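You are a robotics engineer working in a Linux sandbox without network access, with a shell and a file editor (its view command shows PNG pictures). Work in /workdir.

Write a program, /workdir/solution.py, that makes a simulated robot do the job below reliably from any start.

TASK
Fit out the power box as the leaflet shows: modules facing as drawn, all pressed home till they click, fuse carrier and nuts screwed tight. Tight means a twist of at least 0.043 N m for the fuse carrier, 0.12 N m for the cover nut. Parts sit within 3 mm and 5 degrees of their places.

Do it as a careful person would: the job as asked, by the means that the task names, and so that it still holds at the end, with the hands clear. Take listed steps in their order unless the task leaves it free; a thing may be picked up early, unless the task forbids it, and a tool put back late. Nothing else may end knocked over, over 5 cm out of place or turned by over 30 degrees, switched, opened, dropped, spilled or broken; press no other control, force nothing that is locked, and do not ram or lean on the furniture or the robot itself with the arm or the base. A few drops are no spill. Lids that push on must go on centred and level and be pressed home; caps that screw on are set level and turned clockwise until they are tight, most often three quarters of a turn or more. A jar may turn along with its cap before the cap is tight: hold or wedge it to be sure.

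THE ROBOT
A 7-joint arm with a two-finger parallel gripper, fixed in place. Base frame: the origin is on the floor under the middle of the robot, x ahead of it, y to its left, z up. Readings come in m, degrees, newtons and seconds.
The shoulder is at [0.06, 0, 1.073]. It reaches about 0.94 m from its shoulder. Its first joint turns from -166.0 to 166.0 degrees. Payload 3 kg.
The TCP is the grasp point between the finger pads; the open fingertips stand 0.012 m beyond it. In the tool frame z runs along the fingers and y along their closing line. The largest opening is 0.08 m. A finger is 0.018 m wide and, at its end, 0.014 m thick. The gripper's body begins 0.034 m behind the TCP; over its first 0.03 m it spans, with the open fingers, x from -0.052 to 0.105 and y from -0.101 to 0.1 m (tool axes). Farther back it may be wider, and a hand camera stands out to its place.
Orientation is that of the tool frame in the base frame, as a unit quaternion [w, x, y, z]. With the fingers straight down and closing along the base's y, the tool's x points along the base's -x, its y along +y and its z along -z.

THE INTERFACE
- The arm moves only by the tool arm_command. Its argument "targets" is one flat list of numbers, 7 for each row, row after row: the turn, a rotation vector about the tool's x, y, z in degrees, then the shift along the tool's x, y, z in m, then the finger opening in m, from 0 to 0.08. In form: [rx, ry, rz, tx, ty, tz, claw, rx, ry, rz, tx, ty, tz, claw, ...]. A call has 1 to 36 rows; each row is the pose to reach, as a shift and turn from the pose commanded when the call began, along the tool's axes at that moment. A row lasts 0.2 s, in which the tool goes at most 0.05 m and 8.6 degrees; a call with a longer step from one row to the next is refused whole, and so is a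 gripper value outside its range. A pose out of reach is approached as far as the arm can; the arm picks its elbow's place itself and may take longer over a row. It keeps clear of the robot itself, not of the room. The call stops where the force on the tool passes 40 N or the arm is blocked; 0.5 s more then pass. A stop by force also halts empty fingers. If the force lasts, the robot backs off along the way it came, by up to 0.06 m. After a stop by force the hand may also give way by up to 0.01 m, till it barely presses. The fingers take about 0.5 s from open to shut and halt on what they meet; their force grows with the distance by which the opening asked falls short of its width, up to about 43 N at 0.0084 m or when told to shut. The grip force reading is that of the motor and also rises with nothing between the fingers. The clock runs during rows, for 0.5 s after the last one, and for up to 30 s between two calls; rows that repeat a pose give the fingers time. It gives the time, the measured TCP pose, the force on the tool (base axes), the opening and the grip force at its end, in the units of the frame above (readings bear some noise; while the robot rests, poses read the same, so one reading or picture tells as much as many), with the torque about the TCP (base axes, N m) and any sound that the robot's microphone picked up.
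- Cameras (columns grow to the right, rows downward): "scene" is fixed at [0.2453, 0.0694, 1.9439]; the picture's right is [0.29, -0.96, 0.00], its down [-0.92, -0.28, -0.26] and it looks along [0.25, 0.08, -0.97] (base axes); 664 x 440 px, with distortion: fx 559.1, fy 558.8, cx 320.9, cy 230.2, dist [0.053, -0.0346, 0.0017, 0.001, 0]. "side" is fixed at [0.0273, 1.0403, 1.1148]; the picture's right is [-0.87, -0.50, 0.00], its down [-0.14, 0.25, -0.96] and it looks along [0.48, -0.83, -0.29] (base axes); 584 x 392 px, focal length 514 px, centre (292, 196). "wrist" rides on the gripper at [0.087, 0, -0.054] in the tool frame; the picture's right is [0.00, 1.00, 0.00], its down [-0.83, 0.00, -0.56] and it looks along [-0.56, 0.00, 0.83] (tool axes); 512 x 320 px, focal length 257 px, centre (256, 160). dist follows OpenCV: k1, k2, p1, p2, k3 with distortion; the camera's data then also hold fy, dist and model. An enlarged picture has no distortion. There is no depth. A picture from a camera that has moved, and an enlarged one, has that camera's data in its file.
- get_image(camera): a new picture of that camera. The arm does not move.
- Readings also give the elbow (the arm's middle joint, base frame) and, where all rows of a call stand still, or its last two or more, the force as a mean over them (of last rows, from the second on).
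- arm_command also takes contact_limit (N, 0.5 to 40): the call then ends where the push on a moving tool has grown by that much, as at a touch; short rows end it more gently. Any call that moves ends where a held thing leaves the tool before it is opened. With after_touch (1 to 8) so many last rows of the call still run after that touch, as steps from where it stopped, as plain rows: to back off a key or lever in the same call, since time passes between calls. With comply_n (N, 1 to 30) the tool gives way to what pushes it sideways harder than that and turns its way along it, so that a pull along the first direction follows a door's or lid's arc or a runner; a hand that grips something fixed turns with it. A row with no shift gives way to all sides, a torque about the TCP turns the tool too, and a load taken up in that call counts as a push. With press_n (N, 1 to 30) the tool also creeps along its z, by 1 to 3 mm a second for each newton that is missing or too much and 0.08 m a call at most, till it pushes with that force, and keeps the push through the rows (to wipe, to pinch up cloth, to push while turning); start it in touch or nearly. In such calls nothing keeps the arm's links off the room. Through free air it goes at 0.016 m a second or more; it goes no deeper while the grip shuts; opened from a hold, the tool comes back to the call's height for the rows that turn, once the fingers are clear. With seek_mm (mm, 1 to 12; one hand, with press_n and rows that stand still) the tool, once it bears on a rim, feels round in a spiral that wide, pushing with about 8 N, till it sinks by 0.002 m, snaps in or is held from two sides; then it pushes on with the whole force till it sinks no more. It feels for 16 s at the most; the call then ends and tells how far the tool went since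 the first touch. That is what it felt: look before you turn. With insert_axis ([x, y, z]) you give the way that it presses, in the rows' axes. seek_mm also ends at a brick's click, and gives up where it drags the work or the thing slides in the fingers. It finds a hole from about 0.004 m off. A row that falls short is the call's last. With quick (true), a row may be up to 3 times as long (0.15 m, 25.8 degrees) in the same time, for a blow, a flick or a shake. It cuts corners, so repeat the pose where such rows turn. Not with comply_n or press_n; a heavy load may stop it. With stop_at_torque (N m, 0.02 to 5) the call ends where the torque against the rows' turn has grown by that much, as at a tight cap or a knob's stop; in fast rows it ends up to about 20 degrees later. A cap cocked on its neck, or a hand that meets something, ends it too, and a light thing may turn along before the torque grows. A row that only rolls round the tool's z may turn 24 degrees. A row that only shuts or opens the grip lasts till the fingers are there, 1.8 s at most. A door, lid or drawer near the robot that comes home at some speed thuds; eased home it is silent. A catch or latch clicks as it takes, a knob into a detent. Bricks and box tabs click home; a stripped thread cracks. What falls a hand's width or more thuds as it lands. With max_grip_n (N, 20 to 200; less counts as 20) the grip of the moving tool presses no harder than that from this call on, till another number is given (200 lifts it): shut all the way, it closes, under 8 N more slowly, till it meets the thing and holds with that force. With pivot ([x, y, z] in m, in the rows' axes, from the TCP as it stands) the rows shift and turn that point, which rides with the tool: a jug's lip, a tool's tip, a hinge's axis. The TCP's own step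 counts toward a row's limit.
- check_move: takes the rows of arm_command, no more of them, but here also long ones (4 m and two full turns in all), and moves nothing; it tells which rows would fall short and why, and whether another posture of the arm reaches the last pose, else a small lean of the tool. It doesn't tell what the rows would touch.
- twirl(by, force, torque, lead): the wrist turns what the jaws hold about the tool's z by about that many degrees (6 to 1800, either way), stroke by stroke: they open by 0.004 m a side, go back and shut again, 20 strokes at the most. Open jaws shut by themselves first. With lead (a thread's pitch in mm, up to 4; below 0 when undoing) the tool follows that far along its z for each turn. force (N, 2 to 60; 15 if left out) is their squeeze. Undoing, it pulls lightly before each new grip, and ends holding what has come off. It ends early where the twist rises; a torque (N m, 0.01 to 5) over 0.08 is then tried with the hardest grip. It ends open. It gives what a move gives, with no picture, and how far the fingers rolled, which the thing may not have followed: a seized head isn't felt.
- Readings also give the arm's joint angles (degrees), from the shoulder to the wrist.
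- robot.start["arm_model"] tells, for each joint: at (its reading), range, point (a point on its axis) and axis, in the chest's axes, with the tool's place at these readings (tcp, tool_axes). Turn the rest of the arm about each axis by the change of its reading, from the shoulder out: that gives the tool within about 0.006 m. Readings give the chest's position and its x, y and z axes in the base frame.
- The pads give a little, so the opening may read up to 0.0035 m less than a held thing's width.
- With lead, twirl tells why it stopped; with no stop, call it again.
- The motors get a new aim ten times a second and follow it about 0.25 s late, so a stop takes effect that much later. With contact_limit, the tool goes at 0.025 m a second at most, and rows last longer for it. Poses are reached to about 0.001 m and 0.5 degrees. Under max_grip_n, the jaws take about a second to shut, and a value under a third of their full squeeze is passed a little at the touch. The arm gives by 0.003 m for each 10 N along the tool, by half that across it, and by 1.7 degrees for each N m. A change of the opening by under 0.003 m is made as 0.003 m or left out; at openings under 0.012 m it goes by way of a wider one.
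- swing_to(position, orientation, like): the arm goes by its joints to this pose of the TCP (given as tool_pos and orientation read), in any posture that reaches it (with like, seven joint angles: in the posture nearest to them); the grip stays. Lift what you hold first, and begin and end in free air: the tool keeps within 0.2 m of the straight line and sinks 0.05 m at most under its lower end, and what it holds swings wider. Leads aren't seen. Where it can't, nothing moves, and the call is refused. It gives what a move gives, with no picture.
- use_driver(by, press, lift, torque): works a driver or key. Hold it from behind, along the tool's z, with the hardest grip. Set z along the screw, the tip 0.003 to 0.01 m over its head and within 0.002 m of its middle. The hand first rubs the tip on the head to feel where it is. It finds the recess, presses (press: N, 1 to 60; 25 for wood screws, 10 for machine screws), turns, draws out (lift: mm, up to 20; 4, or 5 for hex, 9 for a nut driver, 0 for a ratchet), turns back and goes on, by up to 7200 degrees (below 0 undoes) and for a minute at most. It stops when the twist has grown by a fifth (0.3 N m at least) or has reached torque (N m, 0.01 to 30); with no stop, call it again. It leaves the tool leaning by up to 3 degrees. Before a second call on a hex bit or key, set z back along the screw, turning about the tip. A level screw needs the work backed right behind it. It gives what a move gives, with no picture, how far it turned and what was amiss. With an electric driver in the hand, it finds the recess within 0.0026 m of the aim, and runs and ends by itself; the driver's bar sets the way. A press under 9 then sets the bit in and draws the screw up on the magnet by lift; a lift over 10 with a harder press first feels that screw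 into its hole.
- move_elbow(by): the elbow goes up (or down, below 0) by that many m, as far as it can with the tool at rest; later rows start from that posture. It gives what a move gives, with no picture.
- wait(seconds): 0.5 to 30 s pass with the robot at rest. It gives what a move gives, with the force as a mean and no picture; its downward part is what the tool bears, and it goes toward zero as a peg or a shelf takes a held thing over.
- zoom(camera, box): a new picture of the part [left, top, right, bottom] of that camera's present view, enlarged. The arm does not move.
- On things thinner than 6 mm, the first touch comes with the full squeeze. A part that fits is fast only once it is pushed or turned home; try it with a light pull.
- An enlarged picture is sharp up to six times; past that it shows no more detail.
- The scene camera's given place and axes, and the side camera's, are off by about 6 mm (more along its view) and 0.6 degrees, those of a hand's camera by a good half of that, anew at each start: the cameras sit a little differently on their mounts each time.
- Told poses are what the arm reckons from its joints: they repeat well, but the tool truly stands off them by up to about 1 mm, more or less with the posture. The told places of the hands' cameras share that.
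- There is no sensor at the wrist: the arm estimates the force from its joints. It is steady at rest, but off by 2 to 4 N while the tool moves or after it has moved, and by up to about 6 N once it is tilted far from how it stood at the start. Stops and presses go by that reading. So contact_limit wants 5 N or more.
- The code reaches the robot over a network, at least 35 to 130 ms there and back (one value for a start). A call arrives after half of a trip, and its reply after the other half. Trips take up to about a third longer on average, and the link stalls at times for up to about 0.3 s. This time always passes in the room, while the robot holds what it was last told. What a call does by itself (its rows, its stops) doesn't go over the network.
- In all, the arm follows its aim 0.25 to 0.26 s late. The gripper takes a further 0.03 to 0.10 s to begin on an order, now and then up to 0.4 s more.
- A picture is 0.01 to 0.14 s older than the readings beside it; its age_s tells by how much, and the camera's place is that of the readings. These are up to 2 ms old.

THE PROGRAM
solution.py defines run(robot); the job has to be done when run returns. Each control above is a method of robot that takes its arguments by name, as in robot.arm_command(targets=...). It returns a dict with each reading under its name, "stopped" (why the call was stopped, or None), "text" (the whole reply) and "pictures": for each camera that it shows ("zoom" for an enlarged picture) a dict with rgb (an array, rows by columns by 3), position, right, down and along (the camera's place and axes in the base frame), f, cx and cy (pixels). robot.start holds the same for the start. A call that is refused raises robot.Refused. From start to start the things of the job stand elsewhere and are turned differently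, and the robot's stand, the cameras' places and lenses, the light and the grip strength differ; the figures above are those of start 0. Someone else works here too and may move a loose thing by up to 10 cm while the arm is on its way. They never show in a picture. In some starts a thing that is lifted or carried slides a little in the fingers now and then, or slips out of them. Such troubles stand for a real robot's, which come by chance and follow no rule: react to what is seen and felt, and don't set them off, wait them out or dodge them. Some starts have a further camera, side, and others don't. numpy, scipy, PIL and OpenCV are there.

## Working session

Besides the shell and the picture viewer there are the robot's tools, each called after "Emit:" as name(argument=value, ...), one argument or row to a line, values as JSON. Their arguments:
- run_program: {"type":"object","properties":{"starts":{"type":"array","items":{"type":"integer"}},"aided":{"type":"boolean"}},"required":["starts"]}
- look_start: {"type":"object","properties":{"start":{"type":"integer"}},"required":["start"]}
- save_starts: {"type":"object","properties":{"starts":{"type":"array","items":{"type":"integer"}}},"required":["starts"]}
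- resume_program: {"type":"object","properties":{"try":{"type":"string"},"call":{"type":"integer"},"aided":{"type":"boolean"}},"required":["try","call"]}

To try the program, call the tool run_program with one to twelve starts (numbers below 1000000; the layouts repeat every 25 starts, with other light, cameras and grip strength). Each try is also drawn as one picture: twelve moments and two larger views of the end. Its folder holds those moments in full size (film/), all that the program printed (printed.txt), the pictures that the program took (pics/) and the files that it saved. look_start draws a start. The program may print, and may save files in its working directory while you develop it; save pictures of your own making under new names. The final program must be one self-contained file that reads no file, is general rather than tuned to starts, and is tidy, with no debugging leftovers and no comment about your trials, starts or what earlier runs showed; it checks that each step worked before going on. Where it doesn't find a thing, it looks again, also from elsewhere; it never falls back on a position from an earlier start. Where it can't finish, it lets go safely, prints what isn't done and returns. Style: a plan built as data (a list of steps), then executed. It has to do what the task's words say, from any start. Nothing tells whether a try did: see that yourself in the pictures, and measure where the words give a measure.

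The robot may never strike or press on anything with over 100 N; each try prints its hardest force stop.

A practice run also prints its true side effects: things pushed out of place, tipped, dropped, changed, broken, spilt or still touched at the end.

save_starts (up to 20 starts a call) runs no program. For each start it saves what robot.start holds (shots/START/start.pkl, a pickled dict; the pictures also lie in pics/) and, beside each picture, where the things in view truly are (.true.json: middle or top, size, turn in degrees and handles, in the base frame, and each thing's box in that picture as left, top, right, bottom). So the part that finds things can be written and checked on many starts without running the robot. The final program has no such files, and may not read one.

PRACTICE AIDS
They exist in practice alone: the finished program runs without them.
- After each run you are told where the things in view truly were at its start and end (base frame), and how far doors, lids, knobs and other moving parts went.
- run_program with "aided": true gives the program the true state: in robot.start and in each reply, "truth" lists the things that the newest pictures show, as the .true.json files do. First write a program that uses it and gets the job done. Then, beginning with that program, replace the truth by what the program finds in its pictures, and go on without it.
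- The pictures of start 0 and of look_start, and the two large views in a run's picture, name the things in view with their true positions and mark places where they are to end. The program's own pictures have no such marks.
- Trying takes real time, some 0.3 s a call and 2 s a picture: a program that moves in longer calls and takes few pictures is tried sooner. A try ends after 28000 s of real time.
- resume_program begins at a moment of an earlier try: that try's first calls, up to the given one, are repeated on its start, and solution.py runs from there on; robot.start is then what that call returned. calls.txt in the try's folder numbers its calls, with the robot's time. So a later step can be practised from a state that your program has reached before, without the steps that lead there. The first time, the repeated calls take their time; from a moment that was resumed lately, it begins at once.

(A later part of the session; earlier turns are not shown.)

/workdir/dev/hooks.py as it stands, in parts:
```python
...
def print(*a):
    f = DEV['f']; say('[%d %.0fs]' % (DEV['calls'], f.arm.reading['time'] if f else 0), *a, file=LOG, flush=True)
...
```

Emit:
run_program(
  starts=[140,141,142,143,144,145,146,147,148,149,150,151],
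)

```text
start 140: the program ran to its end; ended at 1668 s after 856 calls; force stops 0; side effects: none; picture: runs/052_start140/film.png
truly, at the start (base frame, m): cover plate middle [0.569, -0.185, 0.753], turned -86.0 degrees; socket module middle [0.759, 0.349, 0.756], turned 27.0 degrees; switch module middle [0.491, 0.478, 0.75], turned 28.0 degrees; socket module middle [0.648, 0.623, 0.756], turned -54.0 degrees; switch module middle [0.344, 0.466, 0.75], turned -89.0 degrees; dimmer module middle [0.662, 0.398, 0.76], turned 15.0 degrees; fuse module middle [0.464, 0.349, 0.751], turned -101.0 degrees; blank module middle [0.61, 0.523, 0.75], turned -172.0 degrees; main switch module middle [0.471, 0.284, 0.75], turned -36.0 degrees; lamp module middle [0.544, 0.411, 0.751], turned -86.0 degrees; charger module middle [0.354, 0.353, 0.75], turned -29.0 degrees; charger module middle [0.65, 0.282, 0.75], turned 22.0 degrees; data module middle [0.419, 0.533, 0.75], turned 68.0 degrees; data module middle [0.378, 0.2, 0.75], turned -87.0 degrees; dimmer knob middle [0.339, -0.09, 0.776], turned 178.0 degrees; lamp lens middle [0.338, -0.135, 0.774], turned 178.0 degrees
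truly, at the end (base frame, m): cover plate middle [0.544, 0.1, 0.798], turned -90.0 degrees; socket module middle [0.582, 0.169, 0.781], turned -90.0 degrees; switch module middle [0.583, 0.066, 0.783], turned -90.0 degrees; socket module middle [0.582, 0.1, 0.781], turned -90.0 degrees; switch module middle [0.583, 0.134, 0.783], turned -90.0 degrees; dimmer module middle [0.582, 0.031, 0.786], turned -90.0 degrees; fuse module middle [0.504, 0.18, 0.781], turned 90.0 degrees; blank module middle [0.505, 0.157, 0.781], turned 90.0 degrees; main switch module middle [0.505, 0.135, 0.783], turned -90.0 degrees; lamp module middle [0.505, 0.112, 0.784], turned 90.0 degrees; charger module middle [0.505, 0.088, 0.781], turned -90.0 degrees; charger module middle [0.505, 0.065, 0.781], turned 90.0 degrees; data module middle [0.505, 0.019, 0.781], turned -90.0 degrees; data module middle [0.505, 0.042, 0.781], turned -90.0 degrees; dimmer knob middle [0.582, 0.031, 0.805], turned -147.0 degrees; lamp lens middle [0.505, 0.111, 0.804], turned -71.0 degrees
switch, try 1: the hand was stopped: the held thing left the tool; the commanded pose is now the measured one
socket, try 1: the hand was stopped: stopped in row 5: the held thing left the tool; the commanded pose is now the measured one
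charger, try 1: the hand was stopped: stopped in row 4: the held thing left the tool; the commanded pose is now the measured one
data, try 1: the hand was stopped: stopped in row 4: the held thing left the tool; the commanded pose is now the measured one
The power box is fitted out.

start 141: the program ran to its end; ended at 1509 s after 723 calls; force stops 0; side effects: none; picture: runs/052_start141/film.png
truly, at the start (base frame, m): cover plate middle [0.589, -0.289, 0.753], turned 74.0 degrees; socket module middle [0.69, 0.468, 0.756], turned -172.0 degrees; switch module middle [0.464, 0.048, 0.75], turned 179.0 degrees; socket module middle [0.557, 0.458, 0.756], turned 105.0 degrees; switch module middle [0.483, 0.441, 0.75], turned 128.0 degrees; dimmer module middle [0.534, 0.292, 0.76], turned 73.0 degrees; fuse module middle [0.546, 0.634, 0.751], turned 62.0 degrees; blank module middle [0.455, 0.298, 0.75], turned 31.0 degrees; main switch module middle [0.383, 0.274, 0.75], turned 8.0 degrees; lamp module middle [0.612, 0.258, 0.751], turned 54.0 degrees; charger module middle [0.859, 0.383, 0.75], turned 163.0 degrees; charger module middle [0.389, 0.406, 0.75], turned 116.0 degrees; data module middle [0.439, 0.522, 0.75], turned 47.0 degrees; data module middle [0.664, 0.357, 0.75], turned 55.0 degrees; dimmer knob middle [0.4, -0.141, 0.776], turned -170.0 degrees; lamp lens middle [0.408, -0.185, 0.774], turned -170.0 degrees
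truly, at the end (base frame, m): cover plate middle [0.594, 0.1, 0.798], turned 90.0 degrees; socket module middle [0.632, 0.1, 0.781], turned -90.0 degrees; switch module middle [0.633, 0.134, 0.783], turned -90.0 degrees; socket module middle [0.632, 0.169, 0.781], turned -90.0 degrees; switch module middle [0.633, 0.065, 0.783], turned -90.0 degrees; dimmer module middle [0.632, 0.031, 0.786], turned -90.0 degrees; fuse module middle [0.554, 0.18, 0.781], turned 90.0 degrees; blank module middle [0.555, 0.157, 0.781], turned 90.0 degrees; main switch module middle [0.555, 0.134, 0.783], turned -90.0 degrees; lamp module middle [0.555, 0.111, 0.784], turned -90.0 degrees; charger module middle [0.555, 0.065, 0.781], turned 90.0 degrees; charger module middle [0.555, 0.088, 0.781], turned 90.0 degrees; data module middle [0.555, 0.042, 0.781], turned -90.0 degrees; data module middle [0.555, 0.019, 0.781], turned -90.0 degrees; dimmer knob middle [0.632, 0.031, 0.805], turned -166.0 degrees; lamp lens middle [0.555, 0.111, 0.804], turned -52.0 degrees
socket, try 1: the hand was stopped: stopped in row 5: the held thing left the tool; the commanded pose is now the measured one
The power box is fitted out.

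start 142: the program ran to its end; ended at 1516 s after 744 calls; force stops 0; side effects: none; picture: runs/052_start142/film.png
truly, at the start (base frame, m): cover plate middle [0.796, 0.079, 0.753], turned 137.0 degrees; socket module middle [0.364, 0.455, 0.756], turned 75.0 degrees; switch module middle [0.384, 0.57, 0.75], turned -145.0 degrees; socket module middle [0.247, 0.679, 0.756], turned 82.0 degrees; switch module middle [0.211, 0.462, 0.75], turned -86.0 degrees; dimmer module middle [0.15, 0.529, 0.76], turned 14.0 degrees; fuse module middle [0.288, 0.505, 0.751], turned 135.0 degrees; blank module middle [0.255, 0.404, 0.75], turned 170.0 degrees; main switch module middle [0.256, 0.806, 0.75], turned -130.0 degrees; lamp module middle [0.366, 0.803, 0.751], turned 119.0 degrees; charger module middle [0.371, 0.684, 0.75], turned 64.0 degrees; charger module middle [0.319, 0.356, 0.75], turned -23.0 degrees; data module middle [0.489, 0.587, 0.75], turned 135.0 degrees; data module middle [0.397, 0.29, 0.75], turned -142.0 degrees; dimmer knob middle [0.549, 0.132, 0.776], turned -146.0 degrees; lamp lens middle [0.574, 0.095, 0.774], turned -146.0 degrees
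truly, at the end (base frame, m): cover plate middle [0.526, 0.384, 0.798], turned 135.0 degrees; socket module middle [0.504, 0.46, 0.781], turned -45.0 degrees; switch module middle [0.577, 0.388, 0.783], turned -45.0 degrees; socket module middle [0.553, 0.412, 0.781], turned -45.0 degrees; switch module middle [0.529, 0.436, 0.783], turned -45.0 degrees; dimmer module middle [0.602, 0.363, 0.786], turned -45.0 degrees; fuse module middle [0.441, 0.413, 0.781], turned -45.0 degrees; blank module middle [0.458, 0.397, 0.781], turned 135.0 degrees; main switch module middle [0.474, 0.381, 0.783], turned -45.0 degrees; lamp module middle [0.49, 0.365, 0.784], turned -45.0 degrees; charger module middle [0.523, 0.332, 0.781], turned 135.0 degrees; charger module middle [0.506, 0.349, 0.781], turned 135.0 degrees; data module middle [0.555, 0.3, 0.781], turned -46.0 degrees; data module middle [0.539, 0.316, 0.781], turned -45.0 degrees; dimmer knob middle [0.602, 0.363, 0.805], turned -131.0 degrees; lamp lens middle [0.49, 0.365, 0.804], turned -71.0 degrees
The power box is fitted out.

start 143: the program ran to its end; ended at 1672 s after 804 calls; force stops 0; side effects: none; picture: runs/052_start143/film.png
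truly, at the start (base frame, m): cover plate middle [0.735, 0.249, 0.753], turned -131.0 degrees; socket module middle [0.387, 0.68, 0.756], turned 111.0 degrees; switch module middle [0.116, 0.533, 0.75], turned 135.0 degrees; socket module middle [0.431, 0.259, 0.756], turned -34.0 degrees; switch module middle [0.343, 0.391, 0.75], turned 23.0 degrees; dimmer module middle [0.198, 0.546, 0.76], turned 155.0 degrees; fuse module middle [0.41, 0.491, 0.752], turned 110.0 degrees; blank module middle [0.149, 0.688, 0.75], turned 105.0 degrees; main switch module middle [0.229, 0.709, 0.75], turned -114.0 degrees; lamp module middle [0.185, 0.794, 0.751], turned 94.0 degrees; charger module middle [0.091, 0.614, 0.75], turned -101.0 degrees; charger module middle [0.515, 0.582, 0.75], turned -17.0 degrees; data module middle [0.348, 0.607, 0.75], turned 85.0 degrees; data module middle [0.316, 0.783, 0.75], turned -87.0 degrees; dimmer knob middle [0.502, 0.153, 0.776], turned -124.0 degrees; lamp lens middle [0.539, 0.127, 0.774], turned -124.0 degrees
truly, at the end (base frame, m): cover plate middle [0.526, 0.384, 0.798], turned -45.0 degrees; socket module middle [0.553, 0.412, 0.781], turned -45.0 degrees; switch module middle [0.578, 0.388, 0.783], turned -45.0 degrees; socket module middle [0.504, 0.46, 0.781], turned -45.0 degrees; switch module middle [0.529, 0.436, 0.783], turned -45.0 degrees; dimmer module middle [0.602, 0.363, 0.786], turned -45.0 degrees; fuse module middle [0.441, 0.413, 0.781], turned -45.0 degrees; blank module middle [0.457, 0.397, 0.781], turned 135.0 degrees; main switch module middle [0.474, 0.381, 0.783], turned -45.0 degrees; lamp module middle [0.49, 0.365, 0.784], turned 135.0 degrees; charger module middle [0.506, 0.349,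 0.781], turned -45.0 degrees; charger module middle [0.523, 0.332, 0.781], turned -45.0 degrees; data module middle [0.539, 0.316, 0.781], turned -45.0 degrees; data module middle [0.555, 0.3, 0.781], turned -45.0 degrees; dimmer knob middle [0.602, 0.363, 0.805], turned -95.0 degrees; lamp lens middle [0.49, 0.365, 0.804], turned -79.0 degrees
socket, try 1: the hand was stopped: stopped in row 5: the held thing left the tool; the commanded pose is now the measured one
The power box is fitted out.

start 144: the program ran to its end; ended at 1594 s after 721 calls; force stops 0; side effects: none; picture: runs/052_start144/film.png
truly, at the start (base frame, m): cover plate middle [0.62, -0.306, 0.753], turned 179.0 degrees; socket module middle [0.597, 0.46, 0.756], turned 101.0 degrees; switch module middle [0.486, 0.375, 0.75], turned 83.0 degrees; socket module middle [0.354, 0.322, 0.756], turned -48.0 degrees; switch module middle [0.534, 0.16, 0.75], turned 33.0 degrees; dimmer module middle [0.458, 0.216, 0.76], turned -66.0 degrees; fuse module middle [0.689, 0.346, 0.751], turned 9.0 degrees; blank module middle [0.373, -0.092, 0.75], turned -80.0 degrees; main switch module middle [0.414, 0.48, 0.75], turned -177.0 degrees; lamp module middle [0.348, 0.112, 0.751], turned 22.0 degrees; charger module middle [0.345, 0.468, 0.75], turned -136.0 degrees; charger module middle [0.342, -0.029, 0.75], turned -118.0 degrees; data module middle [0.587, 0.258, 0.75], turned -37.0 degrees; data module middle [0.605, 0.108, 0.75], turned -173.0 degrees; dimmer knob middle [0.367, -0.169, 0.776], turned 174.0 degrees; lamp lens middle [0.362, -0.213, 0.774], turned 174.0 degrees
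truly, at the end (base frame, m): cover plate middle [0.493, -0.001, 0.798], turned -90.0 degrees; socket module middle [0.532, 0.0, 0.781], turned -90.0 degrees; switch module middle [0.533, -0.035, 0.783], turned -90.0 degrees; socket module middle [0.532, 0.069, 0.781], turned -90.0 degrees; switch module middle [0.533, 0.034, 0.783], turned -90.0 degrees; dimmer module middle [0.532, -0.069, 0.786], turned -90.0 degrees; fuse module middle [0.454, 0.08, 0.781], turned 90.0 degrees; blank module middle [0.455, 0.057, 0.781], turned 90.0 degrees; main switch module middle [0.455, 0.034, 0.783], turned -91.0 degrees; lamp module middle [0.455, 0.011, 0.784], turned -90.0 degrees; charger module middle [0.455, -0.035, 0.781], turned -90.0 degrees; charger module middle [0.455, -0.012, 0.781], turned -90.0 degrees; data module middle [0.455, -0.081, 0.781], turned -90.0 degrees; data module middle [0.455, -0.058, 0.781], turned -90.0 degrees; dimmer knob middle [0.532, -0.069, 0.805], turned 173.0 degrees; lamp lens middle [0.454, 0.011, 0.804], turned -66.0 degrees
switch, try 1: the jaws missed the switch
The power box is fitted out.

start 145: the program ran to its end; ended at 1661 s after 817 calls; force stops 0; side effects: none; picture: runs/052_start145/film.png
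truly, at the start (base frame, m): cover plate middle [0.737, 0.252, 0.753], turned -76.0 degrees; socket module middle [0.375, 0.601, 0.756], turned -108.0 degrees; switch module middle [0.253, 0.834, 0.75], turned 134.0 degrees; socket module middle [0.109, 0.76, 0.756], turned 131.0 degrees; switch module middle [0.18, 0.631, 0.75], turned 0.0 degrees; dimmer module middle [-0.021, 0.771, 0.76], turned -150.0 degrees; fuse module middle [-0.064, 0.707, 0.751], turned 143.0 degrees; blank module middle [0.033, 0.44, 0.75], turned 135.0 degrees; main switch module middle [0.227, 0.304, 0.75], turned -112.0 degrees; lamp module middle [0.249, 0.586, 0.751], turned -20.0 degrees; charger module middle [0.136, 0.567, 0.75], turned -30.0 degrees; charger module middle [0.219, 0.717, 0.75], turned 50.0 degrees; data module middle [0.173, 0.493, 0.75], turned -61.0 degrees; data module middle [0.024, 0.588, 0.75], turned -2.0 degrees; dimmer knob middle [0.4, 0.166, 0.776], turned -135.0 degrees; lamp lens middle [0.432, 0.134, 0.774], turned -135.0 degrees
truly, at the end (base frame, m): cover plate middle [0.348, 0.42, 0.798], turned -45.0 degrees; socket module middle [0.327, 0.496, 0.781], turned -45.0 degrees; switch module middle [0.401, 0.423, 0.783], turned -45.0 degrees; socket module middle [0.376, 0.447, 0.781], turned -45.0 degrees; switch module middle [0.352, 0.472, 0.783], turned -45.0 degrees; dimmer module middle [0.425, 0.398, 0.786], turned -45.0 degrees; fuse module middle [0.264, 0.449, 0.781], turned 135.0 degrees; blank module middle [0.281, 0.433, 0.781], turned 135.0 degrees; main switch module middle [0.297, 0.417, 0.783], turned -45.0 degrees; lamp module middle [0.313, 0.4, 0.784], turned 135.0 degrees; charger module middle [0.33, 0.384, 0.781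], turned 135.0 degrees; charger module middle [0.346, 0.368, 0.781], turned 135.0 degrees; data module middle [0.362, 0.351, 0.781], turned -45.0 degrees; data module middle [0.378, 0.335, 0.781], turned -45.0 degrees; dimmer knob middle [0.425, 0.398, 0.805], turned -135.0 degrees; lamp lens middle [0.313, 0.4, 0.804], turned -74.0 degrees
switch, try 1: the hand was stopped: stopped in row 5: the held thing left the tool; the commanded pose is now the measured one
charger, try 1: the hand was stopped: stopped in row 4: the held thing left the tool; the commanded pose is now the measured one
charger, try 2: the charger has left the hand
The power box is fitted out.

start 146: the program ran to its end; ended at 1508 s after 747 calls; force stops 0; side effects: none; picture: runs/052_start146/film.png
truly, at the start (base frame, m): cover plate middle [0.761, 0.272, 0.753], turned 17.0 degrees; socket module middle [0.241, 0.699, 0.756], turned -55.0 degrees; switch module middle [0.239, 0.816, 0.75], turned -177.0 degrees; socket module middle [0.108, 0.83, 0.756], turned -105.0 degrees; switch module middle [0.323, 0.245, 0.75], turned -159.0 degrees; dimmer module middle [0.062, 0.648, 0.76], turned 46.0 degrees; fuse module middle [0.142, 0.561, 0.751], turned 154.0 degrees; blank module middle [0.041, 0.744, 0.75], turned 31.0 degrees; main switch module middle [0.338, 0.774, 0.75], turned 102.0 degrees; lamp module middle [0.154, 0.436, 0.751], turned 100.0 degrees; charger module middle [0.02, 0.583, 0.75], turned 49.0 degrees; charger module middle [0.38, 0.635, 0.75], turned -133.0 degrees; data module middle [0.216, 0.354, 0.75], turned 150.0 degrees; data module middle [0.116, 0.689, 0.75], turned 73.0 degrees; dimmer knob middle [0.442, 0.214, 0.776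], turned -140.0 degrees; lamp lens middle [0.47, 0.18, 0.774], turned -140.0 degrees
truly, at the end (base frame, m): cover plate middle [0.384, 0.455, 0.798], turned -45.0 degrees; socket module middle [0.363, 0.531, 0.781], turned -45.0 degrees; switch module middle [0.436, 0.458, 0.783], turned -45.0 degrees; socket module middle [0.412, 0.482, 0.781], turned -45.0 degrees; switch module middle [0.387, 0.507, 0.783], turned -45.0 degrees; dimmer module middle [0.46, 0.433, 0.786], turned -45.0 degrees; fuse module middle [0.299, 0.484, 0.781], turned 135.0 degrees; blank module middle [0.316, 0.468, 0.781], turned 135.0 degrees; main switch module middle [0.332, 0.452, 0.783], turned -45.0 degrees; lamp module middle [0.349, 0.436, 0.784], turned 135.0 degrees; charger module middle [0.365, 0.419, 0.781], turned 135.0 degrees; charger module middle [0.381, 0.403, 0.781], turned -45.0 degrees; data module middle [0.397, 0.387, 0.781], turned -45.0 degrees; data module middle [0.414, 0.371, 0.781], turned -45.0 degrees; dimmer knob middle [0.46, 0.433, 0.805], turned -110.0 degrees; lamp lens middle [0.349, 0.436, 0.804], turned -81.0 degrees
The power box is fitted out.

start 147: the program ran to its end; ended at 1421 s after 693 calls; force stops 0; side effects: none; picture: runs/052_start147/film.png
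truly, at the start (base frame, m): cover plate middle [0.09, -0.69, 0.753], turned 64.0 degrees; socket module middle [0.599, -0.085, 0.756], turned -60.0 degrees; switch module middle [0.659, -0.023, 0.75], turned -173.0 degrees; socket module middle [0.471, -0.259, 0.756], turned -175.0 degrees; switch module middle [0.389, -0.073, 0.75], turned 4.0 degrees; dimmer module middle [0.668, -0.213, 0.76], turned -91.0 degrees; fuse module middle [0.368, -0.196, 0.751], turned -52.0 degrees; blank module middle [0.157, -0.291, 0.75], turned -179.0 degrees; main switch module middle [0.614, 0.025, 0.75], turned -63.0 degrees; lamp module middle [0.2, -0.178, 0.751], turned -151.0 degrees; charger module middle [0.511, -0.011, 0.75], turned -27.0 degrees; charger module middle [0.445, 0.03, 0.75], turned 74.0 degrees; data module middle [0.546, -0.204, 0.75], turned 14.0 degrees; data module middle [0.526, -0.317, 0.75], turned 179.0 degrees; dimmer knob middle [0.017, -0.438, 0.776], turned 125.0 degrees; lamp lens middle [-0.02, -0.464, 0.774], turned 125.0 degrees
truly, at the end (base frame, m): cover plate middle [0.313, -0.384, 0.798], turned 45.0 degrees; socket module middle [0.341, -0.412, 0.781], turned -135.0 degrees; switch module middle [0.317, -0.437, 0.783], turned -135.0 degrees; socket module middle [0.39, -0.363, 0.781], turned -135.0 degrees; switch module middle [0.366, -0.388, 0.783], turned -135.0 degrees; dimmer module middle [0.292, -0.46, 0.786], turned -135.0 degrees; fuse module middle [0.343, -0.299, 0.781], turned 45.0 degrees; blank module middle [0.327, -0.316, 0.781], turned -135.0 degrees; main switch module middle [0.31, -0.332, 0.783], turned -135.0 degrees; lamp module middle [0.294, -0.349, 0.784], turned 45.0 degrees; charger module middle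 [0.262, -0.381, 0.781], turned 45.0 degrees; charger module middle [0.278, -0.365, 0.781], turned 45.0 degrees; data module middle [0.245, -0.397, 0.781], turned -135.0 degrees; data module middle [0.229, -0.414, 0.781], turned -135.0 degrees; dimmer knob middle [0.292, -0.46, 0.805], turned 124.0 degrees; lamp lens middle [0.294, -0.349, 0.804], turned -100.0 degrees
The power box is fitted out.

start 148: the program ran to its end; ended at 1556 s after 722 calls; force stops 0; side effects: none; picture: runs/052_start148/film.png
truly, at the start (base frame, m): cover plate middle [0.66, -0.173, 0.753], turned -83.0 degrees; socket module middle [0.482, 0.109, 0.756], turned 143.0 degrees; switch module middle [0.681, 0.356, 0.75], turned -53.0 degrees; socket module middle [0.605, 0.37, 0.756], turned 85.0 degrees; switch module middle [0.465, 0.21, 0.75], turned 141.0 degrees; dimmer module middle [0.76, 0.548, 0.76], turned -169.0 degrees; fuse module middle [0.537, 0.486, 0.751], turned 173.0 degrees; blank module middle [0.674, 0.446, 0.75], turned 20.0 degrees; main switch module middle [0.766, 0.373, 0.75], turned 124.0 degrees; lamp module middle [0.745, 0.181, 0.751], turned -176.0 degrees; charger module middle [0.673, 0.561, 0.75], turned 26.0 degrees; charger module middle [0.47, 0.31, 0.75], turned -120.0 degrees; data module middle [0.565, 0.605, 0.75], turned 109.0 degrees; data module middle [0.462, 0.395, 0.75], turned -154.0 degrees; dimmer knob middle [0.52, 0.019, 0.776], turned -179.0 degrees; lamp lens middle [0.52, -0.026, 0.774], turned -179.0 degrees
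truly, at the end (base frame, m): cover plate middle [0.644, 0.15, 0.798], turned -90.0 degrees; socket module middle [0.682, 0.219, 0.781], turned -90.0 degrees; switch module middle [0.683, 0.115, 0.783], turned -90.0 degrees; socket module middle [0.682, 0.15, 0.781], turned -90.0 degrees; switch module middle [0.683, 0.184, 0.783], turned -90.0 degrees; dimmer module middle [0.682, 0.081, 0.786], turned -90.0 degrees; fuse module middle [0.604, 0.23, 0.781], turned 89.0 degrees; blank module middle [0.605, 0.207, 0.781], turned 90.0 degrees; main switch module middle [0.605, 0.184, 0.783], turned -91.0 degrees; lamp module middle [0.605, 0.161, 0.784], turned 90.0 degrees; charger module middle [0.605, 0.115, 0.781], turned 90.0 degrees; charger module middle [0.605, 0.138, 0.781], turned -90.0 degrees; data module middle [0.604, 0.069, 0.781], turned -89.0 degrees; data module middle [0.605, 0.092, 0.781], turned -90.0 degrees; dimmer knob middle [0.682, 0.081, 0.805], turned -159.0 degrees; lamp lens middle [0.605, 0.161, 0.804], turned 167.0 degrees
dimmer, try 1: the hand met something on its way down to the dimmer
The power box is fitted out.

start 149: the program ran to its end; ended at 1792 s after 856 calls; force stops 1, the hardest at 42 N; side effects: none; picture: runs/052_start149/film.png
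truly, at the start (base frame, m): cover plate middle [0.623, -0.205, 0.753], turned -86.0 degrees; socket module middle [0.557, 0.355, 0.756], turned -171.0 degrees; switch module middle [0.562, 0.643, 0.75], turned 39.0 degrees; socket module middle [0.503, 0.469, 0.756], turned 135.0 degrees; switch module middle [0.462, 0.037, 0.75], turned 147.0 degrees; dimmer module middle [0.717, 0.571, 0.76], turned -48.0 degrees; fuse module middle [0.511, 0.284, 0.751], turned -91.0 degrees; blank module middle [0.801, 0.31, 0.75], turned -161.0 degrees; main switch module middle [0.776, 0.479, 0.75], turned -151.0 degrees; lamp module middle [0.699, 0.246, 0.751], turned -140.0 degrees; charger module middle [0.423, 0.372, 0.75], turned 125.0 degrees; charger module middle [0.625, 0.327, 0.75], turned 125.0 degrees; data module middle [0.413, 0.272, 0.75], turned 145.0 degrees; data module middle [0.658, 0.414, 0.75], turned -109.0 degrees; dimmer knob middle [0.393, -0.048, 0.776], turned -153.0 degrees; lamp lens middle [0.413, -0.088, 0.774], turned -153.0 degrees
truly, at the end (base frame, m): cover plate middle [0.593, 0.1, 0.798], turned -90.0 degrees; socket module middle [0.632, 0.169, 0.781], turned -90.0 degrees; switch module middle [0.633, 0.065, 0.783], turned -90.0 degrees; socket module middle [0.632, 0.1, 0.781], turned -90.0 degrees; switch module middle [0.633, 0.134, 0.783], turned -90.0 degrees; dimmer module middle [0.632, 0.031, 0.786], turned -90.0 degrees; fuse module middle [0.554, 0.18, 0.781], turned -90.0 degrees; blank module middle [0.555, 0.157, 0.781], turned 90.0 degrees; main switch module middle [0.555, 0.134, 0.783], turned -90.0 degrees; lamp module middle [0.555, 0.111, 0.784], turned 90.0 degrees; charger module middle [0.555, 0.088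, 0.781], turned 90.0 degrees; charger module middle [0.555, 0.065, 0.781], turned 90.0 degrees; data module middle [0.555, 0.042, 0.781], turned -90.0 degrees; data module middle [0.555, 0.019, 0.781], turned -90.0 degrees; dimmer knob middle [0.632, 0.031, 0.805], turned -152.0 degrees; lamp lens middle [0.555, 0.111, 0.804], turned -33.0 degrees
lamp, try 1: the lamp didn't click
lamp, try 2: the lamp didn't click
The power box is fitted out.

start 150: the program ran to its end; ended at 1484 s after 720 calls; force stops 0; side effects: none; picture: runs/052_start150/film.png
truly, at the start (base frame, m): cover plate middle [0.726, -0.257, 0.753], turned -70.0 degrees; socket module middle [0.352, 0.405, 0.756], turned 13.0 degrees; switch module middle [0.624, 0.351, 0.75], turned 65.0 degrees; socket module middle [0.396, 0.306, 0.756], turned 17.0 degrees; switch module middle [0.664, 0.512, 0.75], turned 39.0 degrees; dimmer module middle [0.498, 0.424, 0.76], turned -27.0 degrees; fuse module middle [0.631, 0.26, 0.751], turned 90.0 degrees; blank module middle [0.401, 0.034, 0.75], turned -12.0 degrees; main switch module middle [0.333, 0.564, 0.75], turned 72.0 degrees; lamp module middle [0.411, 0.612, 0.751], turned 23.0 degrees; charger module middle [0.609, 0.433, 0.75], turned -114.0 degrees; charger module middle [0.814, 0.406, 0.75], turned 42.0 degrees; data module middle [0.426, 0.528, 0.75], turned -60.0 degrees; data module middle [0.349, 0.494, 0.75], turned -104.0 degrees; dimmer knob middle [0.441, -0.129, 0.776], turned 157.0 degrees; lamp lens middle [0.423, -0.171, 0.774], turned 157.0 degrees
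truly, at the end (base frame, m): cover plate middle [0.543, 0.1, 0.798], turned -90.0 degrees; socket module middle [0.582, 0.1, 0.781], turned -90.0 degrees; switch module middle [0.583, 0.134, 0.783], turned -90.0 degrees; socket module middle [0.582, 0.169, 0.781], turned -90.0 degrees; switch module middle [0.583, 0.066, 0.783], turned -90.0 degrees; dimmer module middle [0.582, 0.031, 0.786], turned -90.0 degrees; fuse module middle [0.504, 0.18, 0.781], turned 90.0 degrees; blank module middle [0.505, 0.157, 0.781], turned 90.0 degrees; main switch module middle [0.505, 0.134, 0.783], turned -90.0 degrees; lamp module middle [0.505, 0.111, 0.784], turned 90.0 degrees; charger module middle [0.505, 0.088, 0.781], turned 90.0 degrees; charger module middle [0.505, 0.065, 0.781], turned 90.0 degrees; data module middle [0.504, 0.019, 0.781], turned -90.0 degrees; data module middle [0.505, 0.042, 0.781], turned -90.0 degrees; dimmer knob middle [0.582, 0.031, 0.805], turned 142.0 degrees; lamp lens middle [0.505, 0.111, 0.804], turned -128.0 degrees
The power box is fitted out.

start 151: the program ran to its end; ended at 1609 s after 785 calls; force stops 0; side effects: none; picture: runs/052_start151/film.png
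truly, at the start (base frame, m): cover plate middle [0.13, -0.588, 0.753], turned -137.0 degrees; socket module middle [0.273, -0.208, 0.756], turned 96.0 degrees; switch module middle [0.478, -0.262, 0.75], turned -127.0 degrees; socket module middle [0.639, -0.176, 0.756], turned -61.0 degrees; switch module middle [0.415, -0.054, 0.75], turned -171.0 degrees; dimmer module middle [0.783, -0.262, 0.76], turned 115.0 degrees; fuse module middle [0.313, -0.128, 0.751], turned -160.0 degrees; blank module middle [0.587, -0.244, 0.75], turned 40.0 degrees; main switch module middle [0.588, -0.354, 0.75], turned -166.0 degrees; lamp module middle [0.517, -0.026, 0.751], turned -147.0 degrees; charger module middle [0.446, 0.027, 0.75], turned -152.0 degrees; charger module middle [0.701, -0.101, 0.75], turned -63.0 degrees; data module middle [0.722, 0.013, 0.75], turned 162.0 degrees; data module middle [0.554, -0.171, 0.75], turned -38.0 degrees; dimmer knob middle [0.042, -0.364, 0.776], turned 151.0 degrees; lamp lens middle [0.02, -0.404, 0.774], turned 151.0 degrees
truly, at the end (base frame, m): cover plate middle [0.349, -0.349, 0.798], turned -135.0 degrees; socket module middle [0.425, -0.327, 0.781], turned -135.0 degrees; switch module middle [0.352, -0.401, 0.783], turned -135.0 degrees; socket module middle [0.376, -0.376, 0.781], turned -135.0 degrees; switch module middle [0.401, -0.352, 0.783], turned -135.0 degrees; dimmer module middle [0.327, -0.425, 0.786], turned -135.0 degrees; fuse module middle [0.378, -0.264, 0.781], turned 45.0 degrees; blank module middle [0.362, -0.281, 0.781], turned 45.0 degrees; main switch module middle [0.346, -0.297, 0.783], turned -135.0 degrees; lamp module middle [0.33, -0.313, 0.784], turned -135.0 degrees; charger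 module middle [0.313, -0.33, 0.781], turned -135.0 degrees; charger module middle [0.297, -0.346, 0.781], turned 45.0 degrees; data module middle [0.265, -0.378, 0.781], turned -135.0 degrees; data module middle [0.281, -0.362, 0.781], turned -135.0 degrees; dimmer knob middle [0.327, -0.425, 0.805], turned 150.0 degrees; lamp lens middle [0.33, -0.313, 0.804], turned -74.0 degrees
fuse, try 1: the hand was stopped: stopped in row 5: the held thing left the tool; the commanded pose is now the measured one
nut, try 1: the hand was stopped: the held thing left the tool; the commanded pose is now the measured one
The power box is fitted out.
```

```bash
cd /workdir && cmp solution.py /tmp/final_v4.py && echo same && wc -l solution.py && python -c "import ast;ast.parse(open('solution.py').read());print('ok')" && ls runs | tail -14 && ls runs/052_start149 && grep -n -i -E "open\(|pickle|imwrite|imread|truth|np\.load|np\.save" solution.py | head
```

```text
same
1761 solution.py
ok
050_start139
051_start119
052_start140
052_start141
052_start142
052_start143
052_start144
052_start145
052_start146
052_start147
052_start148
052_start149
052_start150
052_start151
calls.txt
film
film.png
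pics
printed.txt
solution.py
610:def is_open(cap, view):
1181:            mistaken = is_open(seen, view) != (seen.tilt > 90)
```

```bash
cd /workdir && for d in runs/052_start*; do echo "== $d"; cat $d/printed.txt; done
```

```text
== runs/052_start140
switch, try 1: the hand was stopped: the held thing left the tool; the commanded pose is now the measured one
socket, try 1: the hand was stopped: stopped in row 5: the held thing left the tool; the commanded pose is now the measured one
charger, try 1: the hand was stopped: stopped in row 4: the held thing left the tool; the commanded pose is now the measured one
data, try 1: the hand was stopped: stopped in row 4: the held thing left the tool; the commanded pose is now the measured one
The power box is fitted out.
== runs/052_start141
socket, try 1: the hand was stopped: stopped in row 5: the held thing left the tool; the commanded pose is now the measured one
The power box is fitted out.
== runs/052_start142
The power box is fitted out.
== runs/052_start143
socket, try 1: the hand was stopped: stopped in row 5: the held thing left the tool; the commanded pose is now the measured one
The power box is fitted out.
== runs/052_start144
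switch, try 1: the jaws missed the switch
The power box is fitted out.
== runs/052_start145
switch, try 1: the hand was stopped: stopped in row 5: the held thing left the tool; the commanded pose is now the measured one
charger, try 1: the hand was stopped: stopped in row 4: the held thing left the tool; the commanded pose is now the measured one
charger, try 2: the charger has left the hand
The power box is fitted out.
== runs/052_start146
The power box is fitted out.
== runs/052_start147
The power box is fitted out.
== runs/052_start148
dimmer, try 1: the hand met something on its way down to the dimmer
The power box is fitted out.
== runs/052_start149
lamp, try 1: the lamp didn't click
lamp, try 2: the lamp didn't click
The power box is fitted out.
== runs/052_start150
The power box is fitted out.
== runs/052_start151
fuse, try 1: the hand was stopped: stopped in row 5: the held thing left the tool; the commanded pose is now the measured one
nut, try 1: the hand was stopped: the held thing left the tool; the commanded pose is now the measured one
The power box is fitted out.
```

View /workdir/runs/052_start151/film.png

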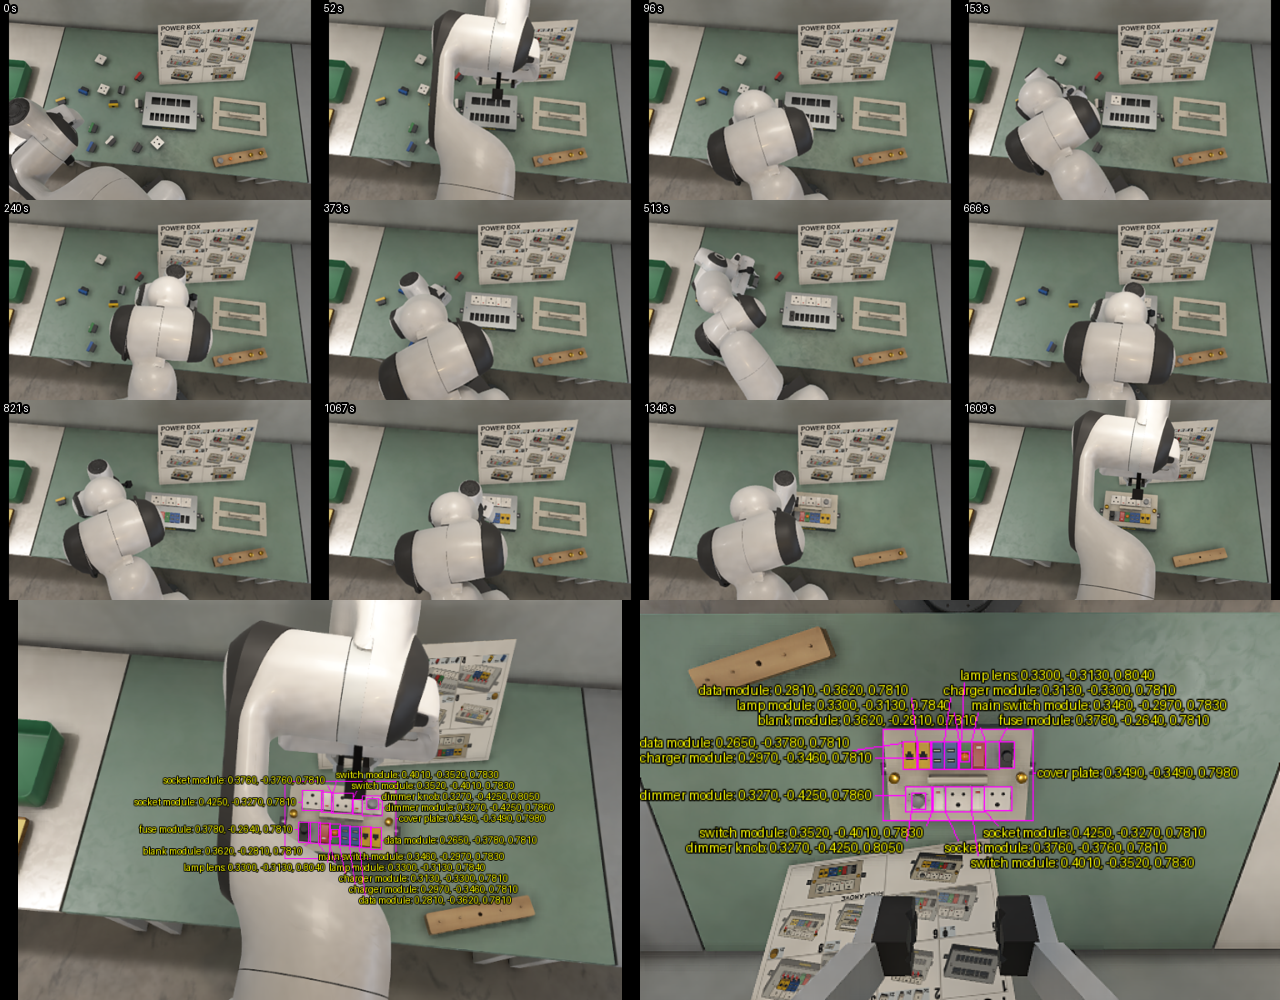

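View /workdir/runs/052_start149/film.png

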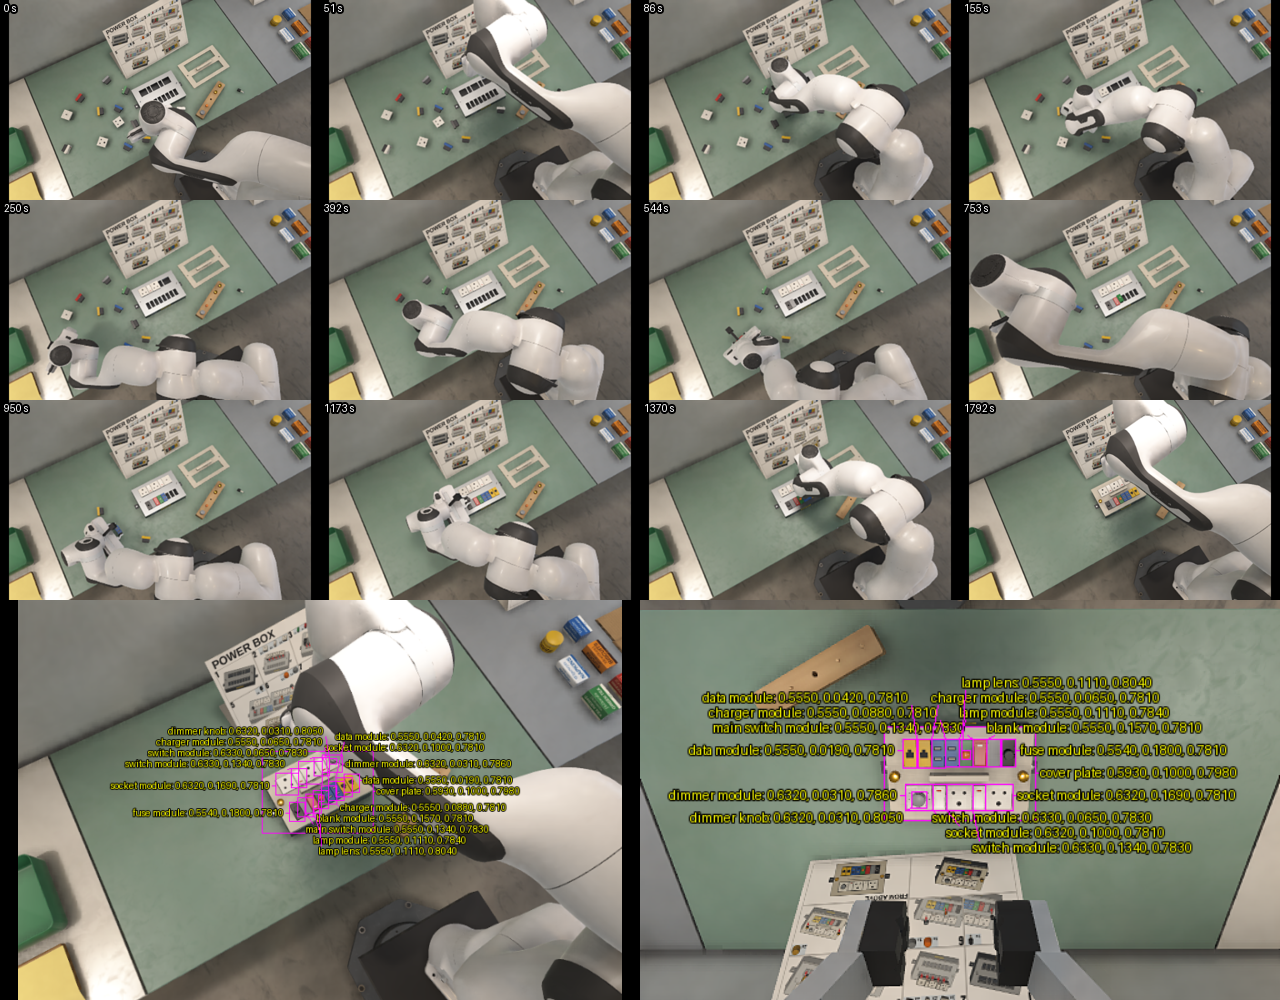

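```bash
cd /workdir && grep -n -i "twirl" solution.py; for d in runs/052_start*; do echo "== $d"; grep -i twirl $d/calls.txt | cut -c1-260; done
```

```text
864:    def twirl(self, by, torque, lead):
866:        stopped = self.call("twirl", by=by, force=40, torque=torque, lead=lead)
1664:            if self.arm.twirl(by, step.torque, lead):
1670:        self.arm.twirl(45, 1.5 * step.torque, step.lead / 4)
== runs/052_start140
712 1103.7 s twirl
714 1149.3 s twirl
715 1160.1 s twirl
821 1345.6 s twirl
823 1414.8 s twirl
825 1469.8 s twirl
826 1480.9 s twirl
847 1525.7 s twirl
849 1586.0 s twirl
851 1651.6 s twirl
852 1662.9 s twirl
== runs/052_start141
590 954.3 s twirl
592 990.9 s twirl
593 1002.3 s twirl
688 1172.8 s twirl
690 1235.4 s twirl
692 1301.7 s twirl
693 1312.4 s twirl
714 1365.8 s twirl
716 1427.6 s twirl
718 1492.1 s twirl
719 1503.5 s twirl
== runs/052_start142
606 964.0 s twirl
608 1001.3 s twirl
609 1012.0 s twirl
708 1163.2 s twirl
710 1226.9 s twirl
712 1301.1 s twirl
713 1312.1 s twirl
735 1363.5 s twirl
737 1430.3 s twirl
739 1499.3 s twirl
740 1510.3 s twirl
== runs/052_start143
659 1109.2 s twirl
661 1149.9 s twirl
662 1161.5 s twirl
766 1330.0 s twirl
768 1392.1 s twirl
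770 1458.7 s twirl
771 1469.9 s twirl
795 1525.9 s twirl
797 1588.1 s twirl
799 1655.4 s twirl
800 1666.7 s twirl
== runs/052_start144
595 1054.7 s twirl
597 1091.9 s twirl
598 1102.9 s twirl
687 1269.5 s twirl
689 1331.0 s twirl
691 1397.0 s twirl
692 1407.6 s twirl
710 1453.0 s twirl
712 1512.5 s twirl
714 1577.0 s twirl
715 1588.4 s twirl
== runs/052_start145
685 1099.2 s twirl
687 1138.6 s twirl
688 1149.4 s twirl
782 1318.1 s twirl
784 1380.7 s twirl
786 1447.0 s twirl
787 1458.5 s twirl
808 1513.3 s twirl
810 1576.0 s twirl
812 1644.6 s twirl
813 1655.9 s twirl
== runs/052_start146
612 967.3 s twirl
614 1006.0 s twirl
615 1016.7 s twirl
709 1179.1 s twirl
711 1244.0 s twirl
713 1309.9 s twirl
714 1320.8 s twirl
738 1366.8 s twirl
740 1426.2 s twirl
742 1492.2 s twirl
743 1502.8 s twirl
== runs/052_start147
555 869.4 s twirl
557 915.1 s twirl
558 926.2 s twirl
655 1089.2 s twirl
657 1150.3 s twirl
659 1214.6 s twirl
660 1226.2 s twirl
681 1280.2 s twirl
683 1340.5 s twirl
685 1404.8 s twirl
686 1415.7 s twirl
== runs/052_start148
598 985.0 s twirl
600 1056.9 s twirl
601 1067.9 s twirl
687 1223.8 s twirl
689 1284.4 s twirl
691 1348.6 s twirl
692 1360.2 s twirl
713 1411.9 s twirl
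715 1473.2 s twirl
717 1539.9 s twirl
718 1550.5 s twirl
== runs/052_start149
706 1235.8 s twirl
708 1272.8 s twirl
709 1284.5 s twirl
815 1455.5 s twirl
817 1525.9 s twirl
819 1581.1 s twirl
820 1592.8 s twirl
847 1649.6 s twirl
849 1711.3 s twirl
851 1775.7 s twirl
852 1787.1 s twirl
== runs/052_start150
585 927.6 s twirl
587 966.7 s twirl
588 977.8 s twirl
682 1145.8 s twirl
684 1206.7 s twirl
686 1272.4 s twirl
687 1283.3 s twirl
711 1340.2 s twirl
713 1401.4 s twirl
715 1467.7 s twirl
716 1478.7 s twirl
== runs/052_start151
623 997.1 s twirl
625 1067.1 s twirl
626 1078.7 s twirl
750 1276.0 s twirl
752 1345.9 s twirl
754 1401.6 s twirl
755 1412.4 s twirl
776 1467.4 s twirl
778 1527.8 s twirl
780 1592.4 s twirl
781 1603.6 s twirl
```

```bash
cd /workdir && sed -n 860,872p solution.py; sed -n 1652,1680p solution.py; grep -n "torque" solution.py; cmp solution.py runs/052_start151/solution.py && echo "identical to the tried version"
```

```text
            if push < 10:
                break
            self.move(up(2.3e-4 * (push - 6)) @ self.pose, rest=1)

    def twirl(self, by, torque, lead):
        """Turns what is between the jaws, and leaves them open; tells whether it took the torque."""
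        stopped = self.call("twirl", by=by, force=40, torque=torque, lead=lead)
        self.opening = self.width
        if stopped and "twist" not in stopped:
            raise Trouble(f"the turning was stopped: {stopped}")
        return bool(stopped)

    def grip(self, opening):
        if self.tight:
            return
        if tool is None:
            width = np.ptp(CORNERS[step.kind][:, 0])
            tool = self.reach_over(GRIP_HEIGHTS[step.kind], width + 0.012)
            self.arm.touch(up(0.004) @ tool)
            self.arm.grip(0)
            if abs(self.arm.width - width) > 0.004:
                self.forget_entered()
                raise Trouble(f"the {step.kind} is no longer in its place")
        self.arm.move(self.arm.pose, rest=4, press_n=5)
        for by, lead in ((360, step.lead), *[(1080, step.lead / 4)] * 3):
            if self.arm.twirl(by, step.torque, lead):
                break
            self.arm.glide(up(0.0015 - self.over(tool)) @ self.arm.pose, step=0.004)
        else:
            raise Trouble(f"the {step.kind} didn't come tight")
        self.tight = True
        self.arm.twirl(45, 1.5 * step.torque, step.lead / 4)
        self.let_go(0)

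    def lay(self, step, tool):
        if tool is not None:
            self.let_go(0.008)

    def sight_entered(self):
        """Whether the entered part is to be seen at its place, and whether it sits right there."""
        part = self.entered
        view, others = self.view(part.middle, part.radius + 0.03), self.screens(part)
864:    def twirl(self, by, torque, lead):
865:        """Turns what is between the jaws, and leaves them open; tells whether it took the torque."""
866:        stopped = self.call("twirl", by=by, force=40, torque=torque, lead=lead)
1550:    torque: float = 0.0
1664:            if self.arm.twirl(by, step.torque, lead):
1670:        self.arm.twirl(45, 1.5 * step.torque, step.lead / 4)
1741:    Step("carrier", FRONT_ROW[0] @ up(.012), .022, .012, "screw", torque=0.043, lead=2.0),
1745:    *[Step("nut", stud @ up(.008), .009, .007, "screw", torque=0.12, lead=0.8) for stud in STUDS],
identical to the tried version
```

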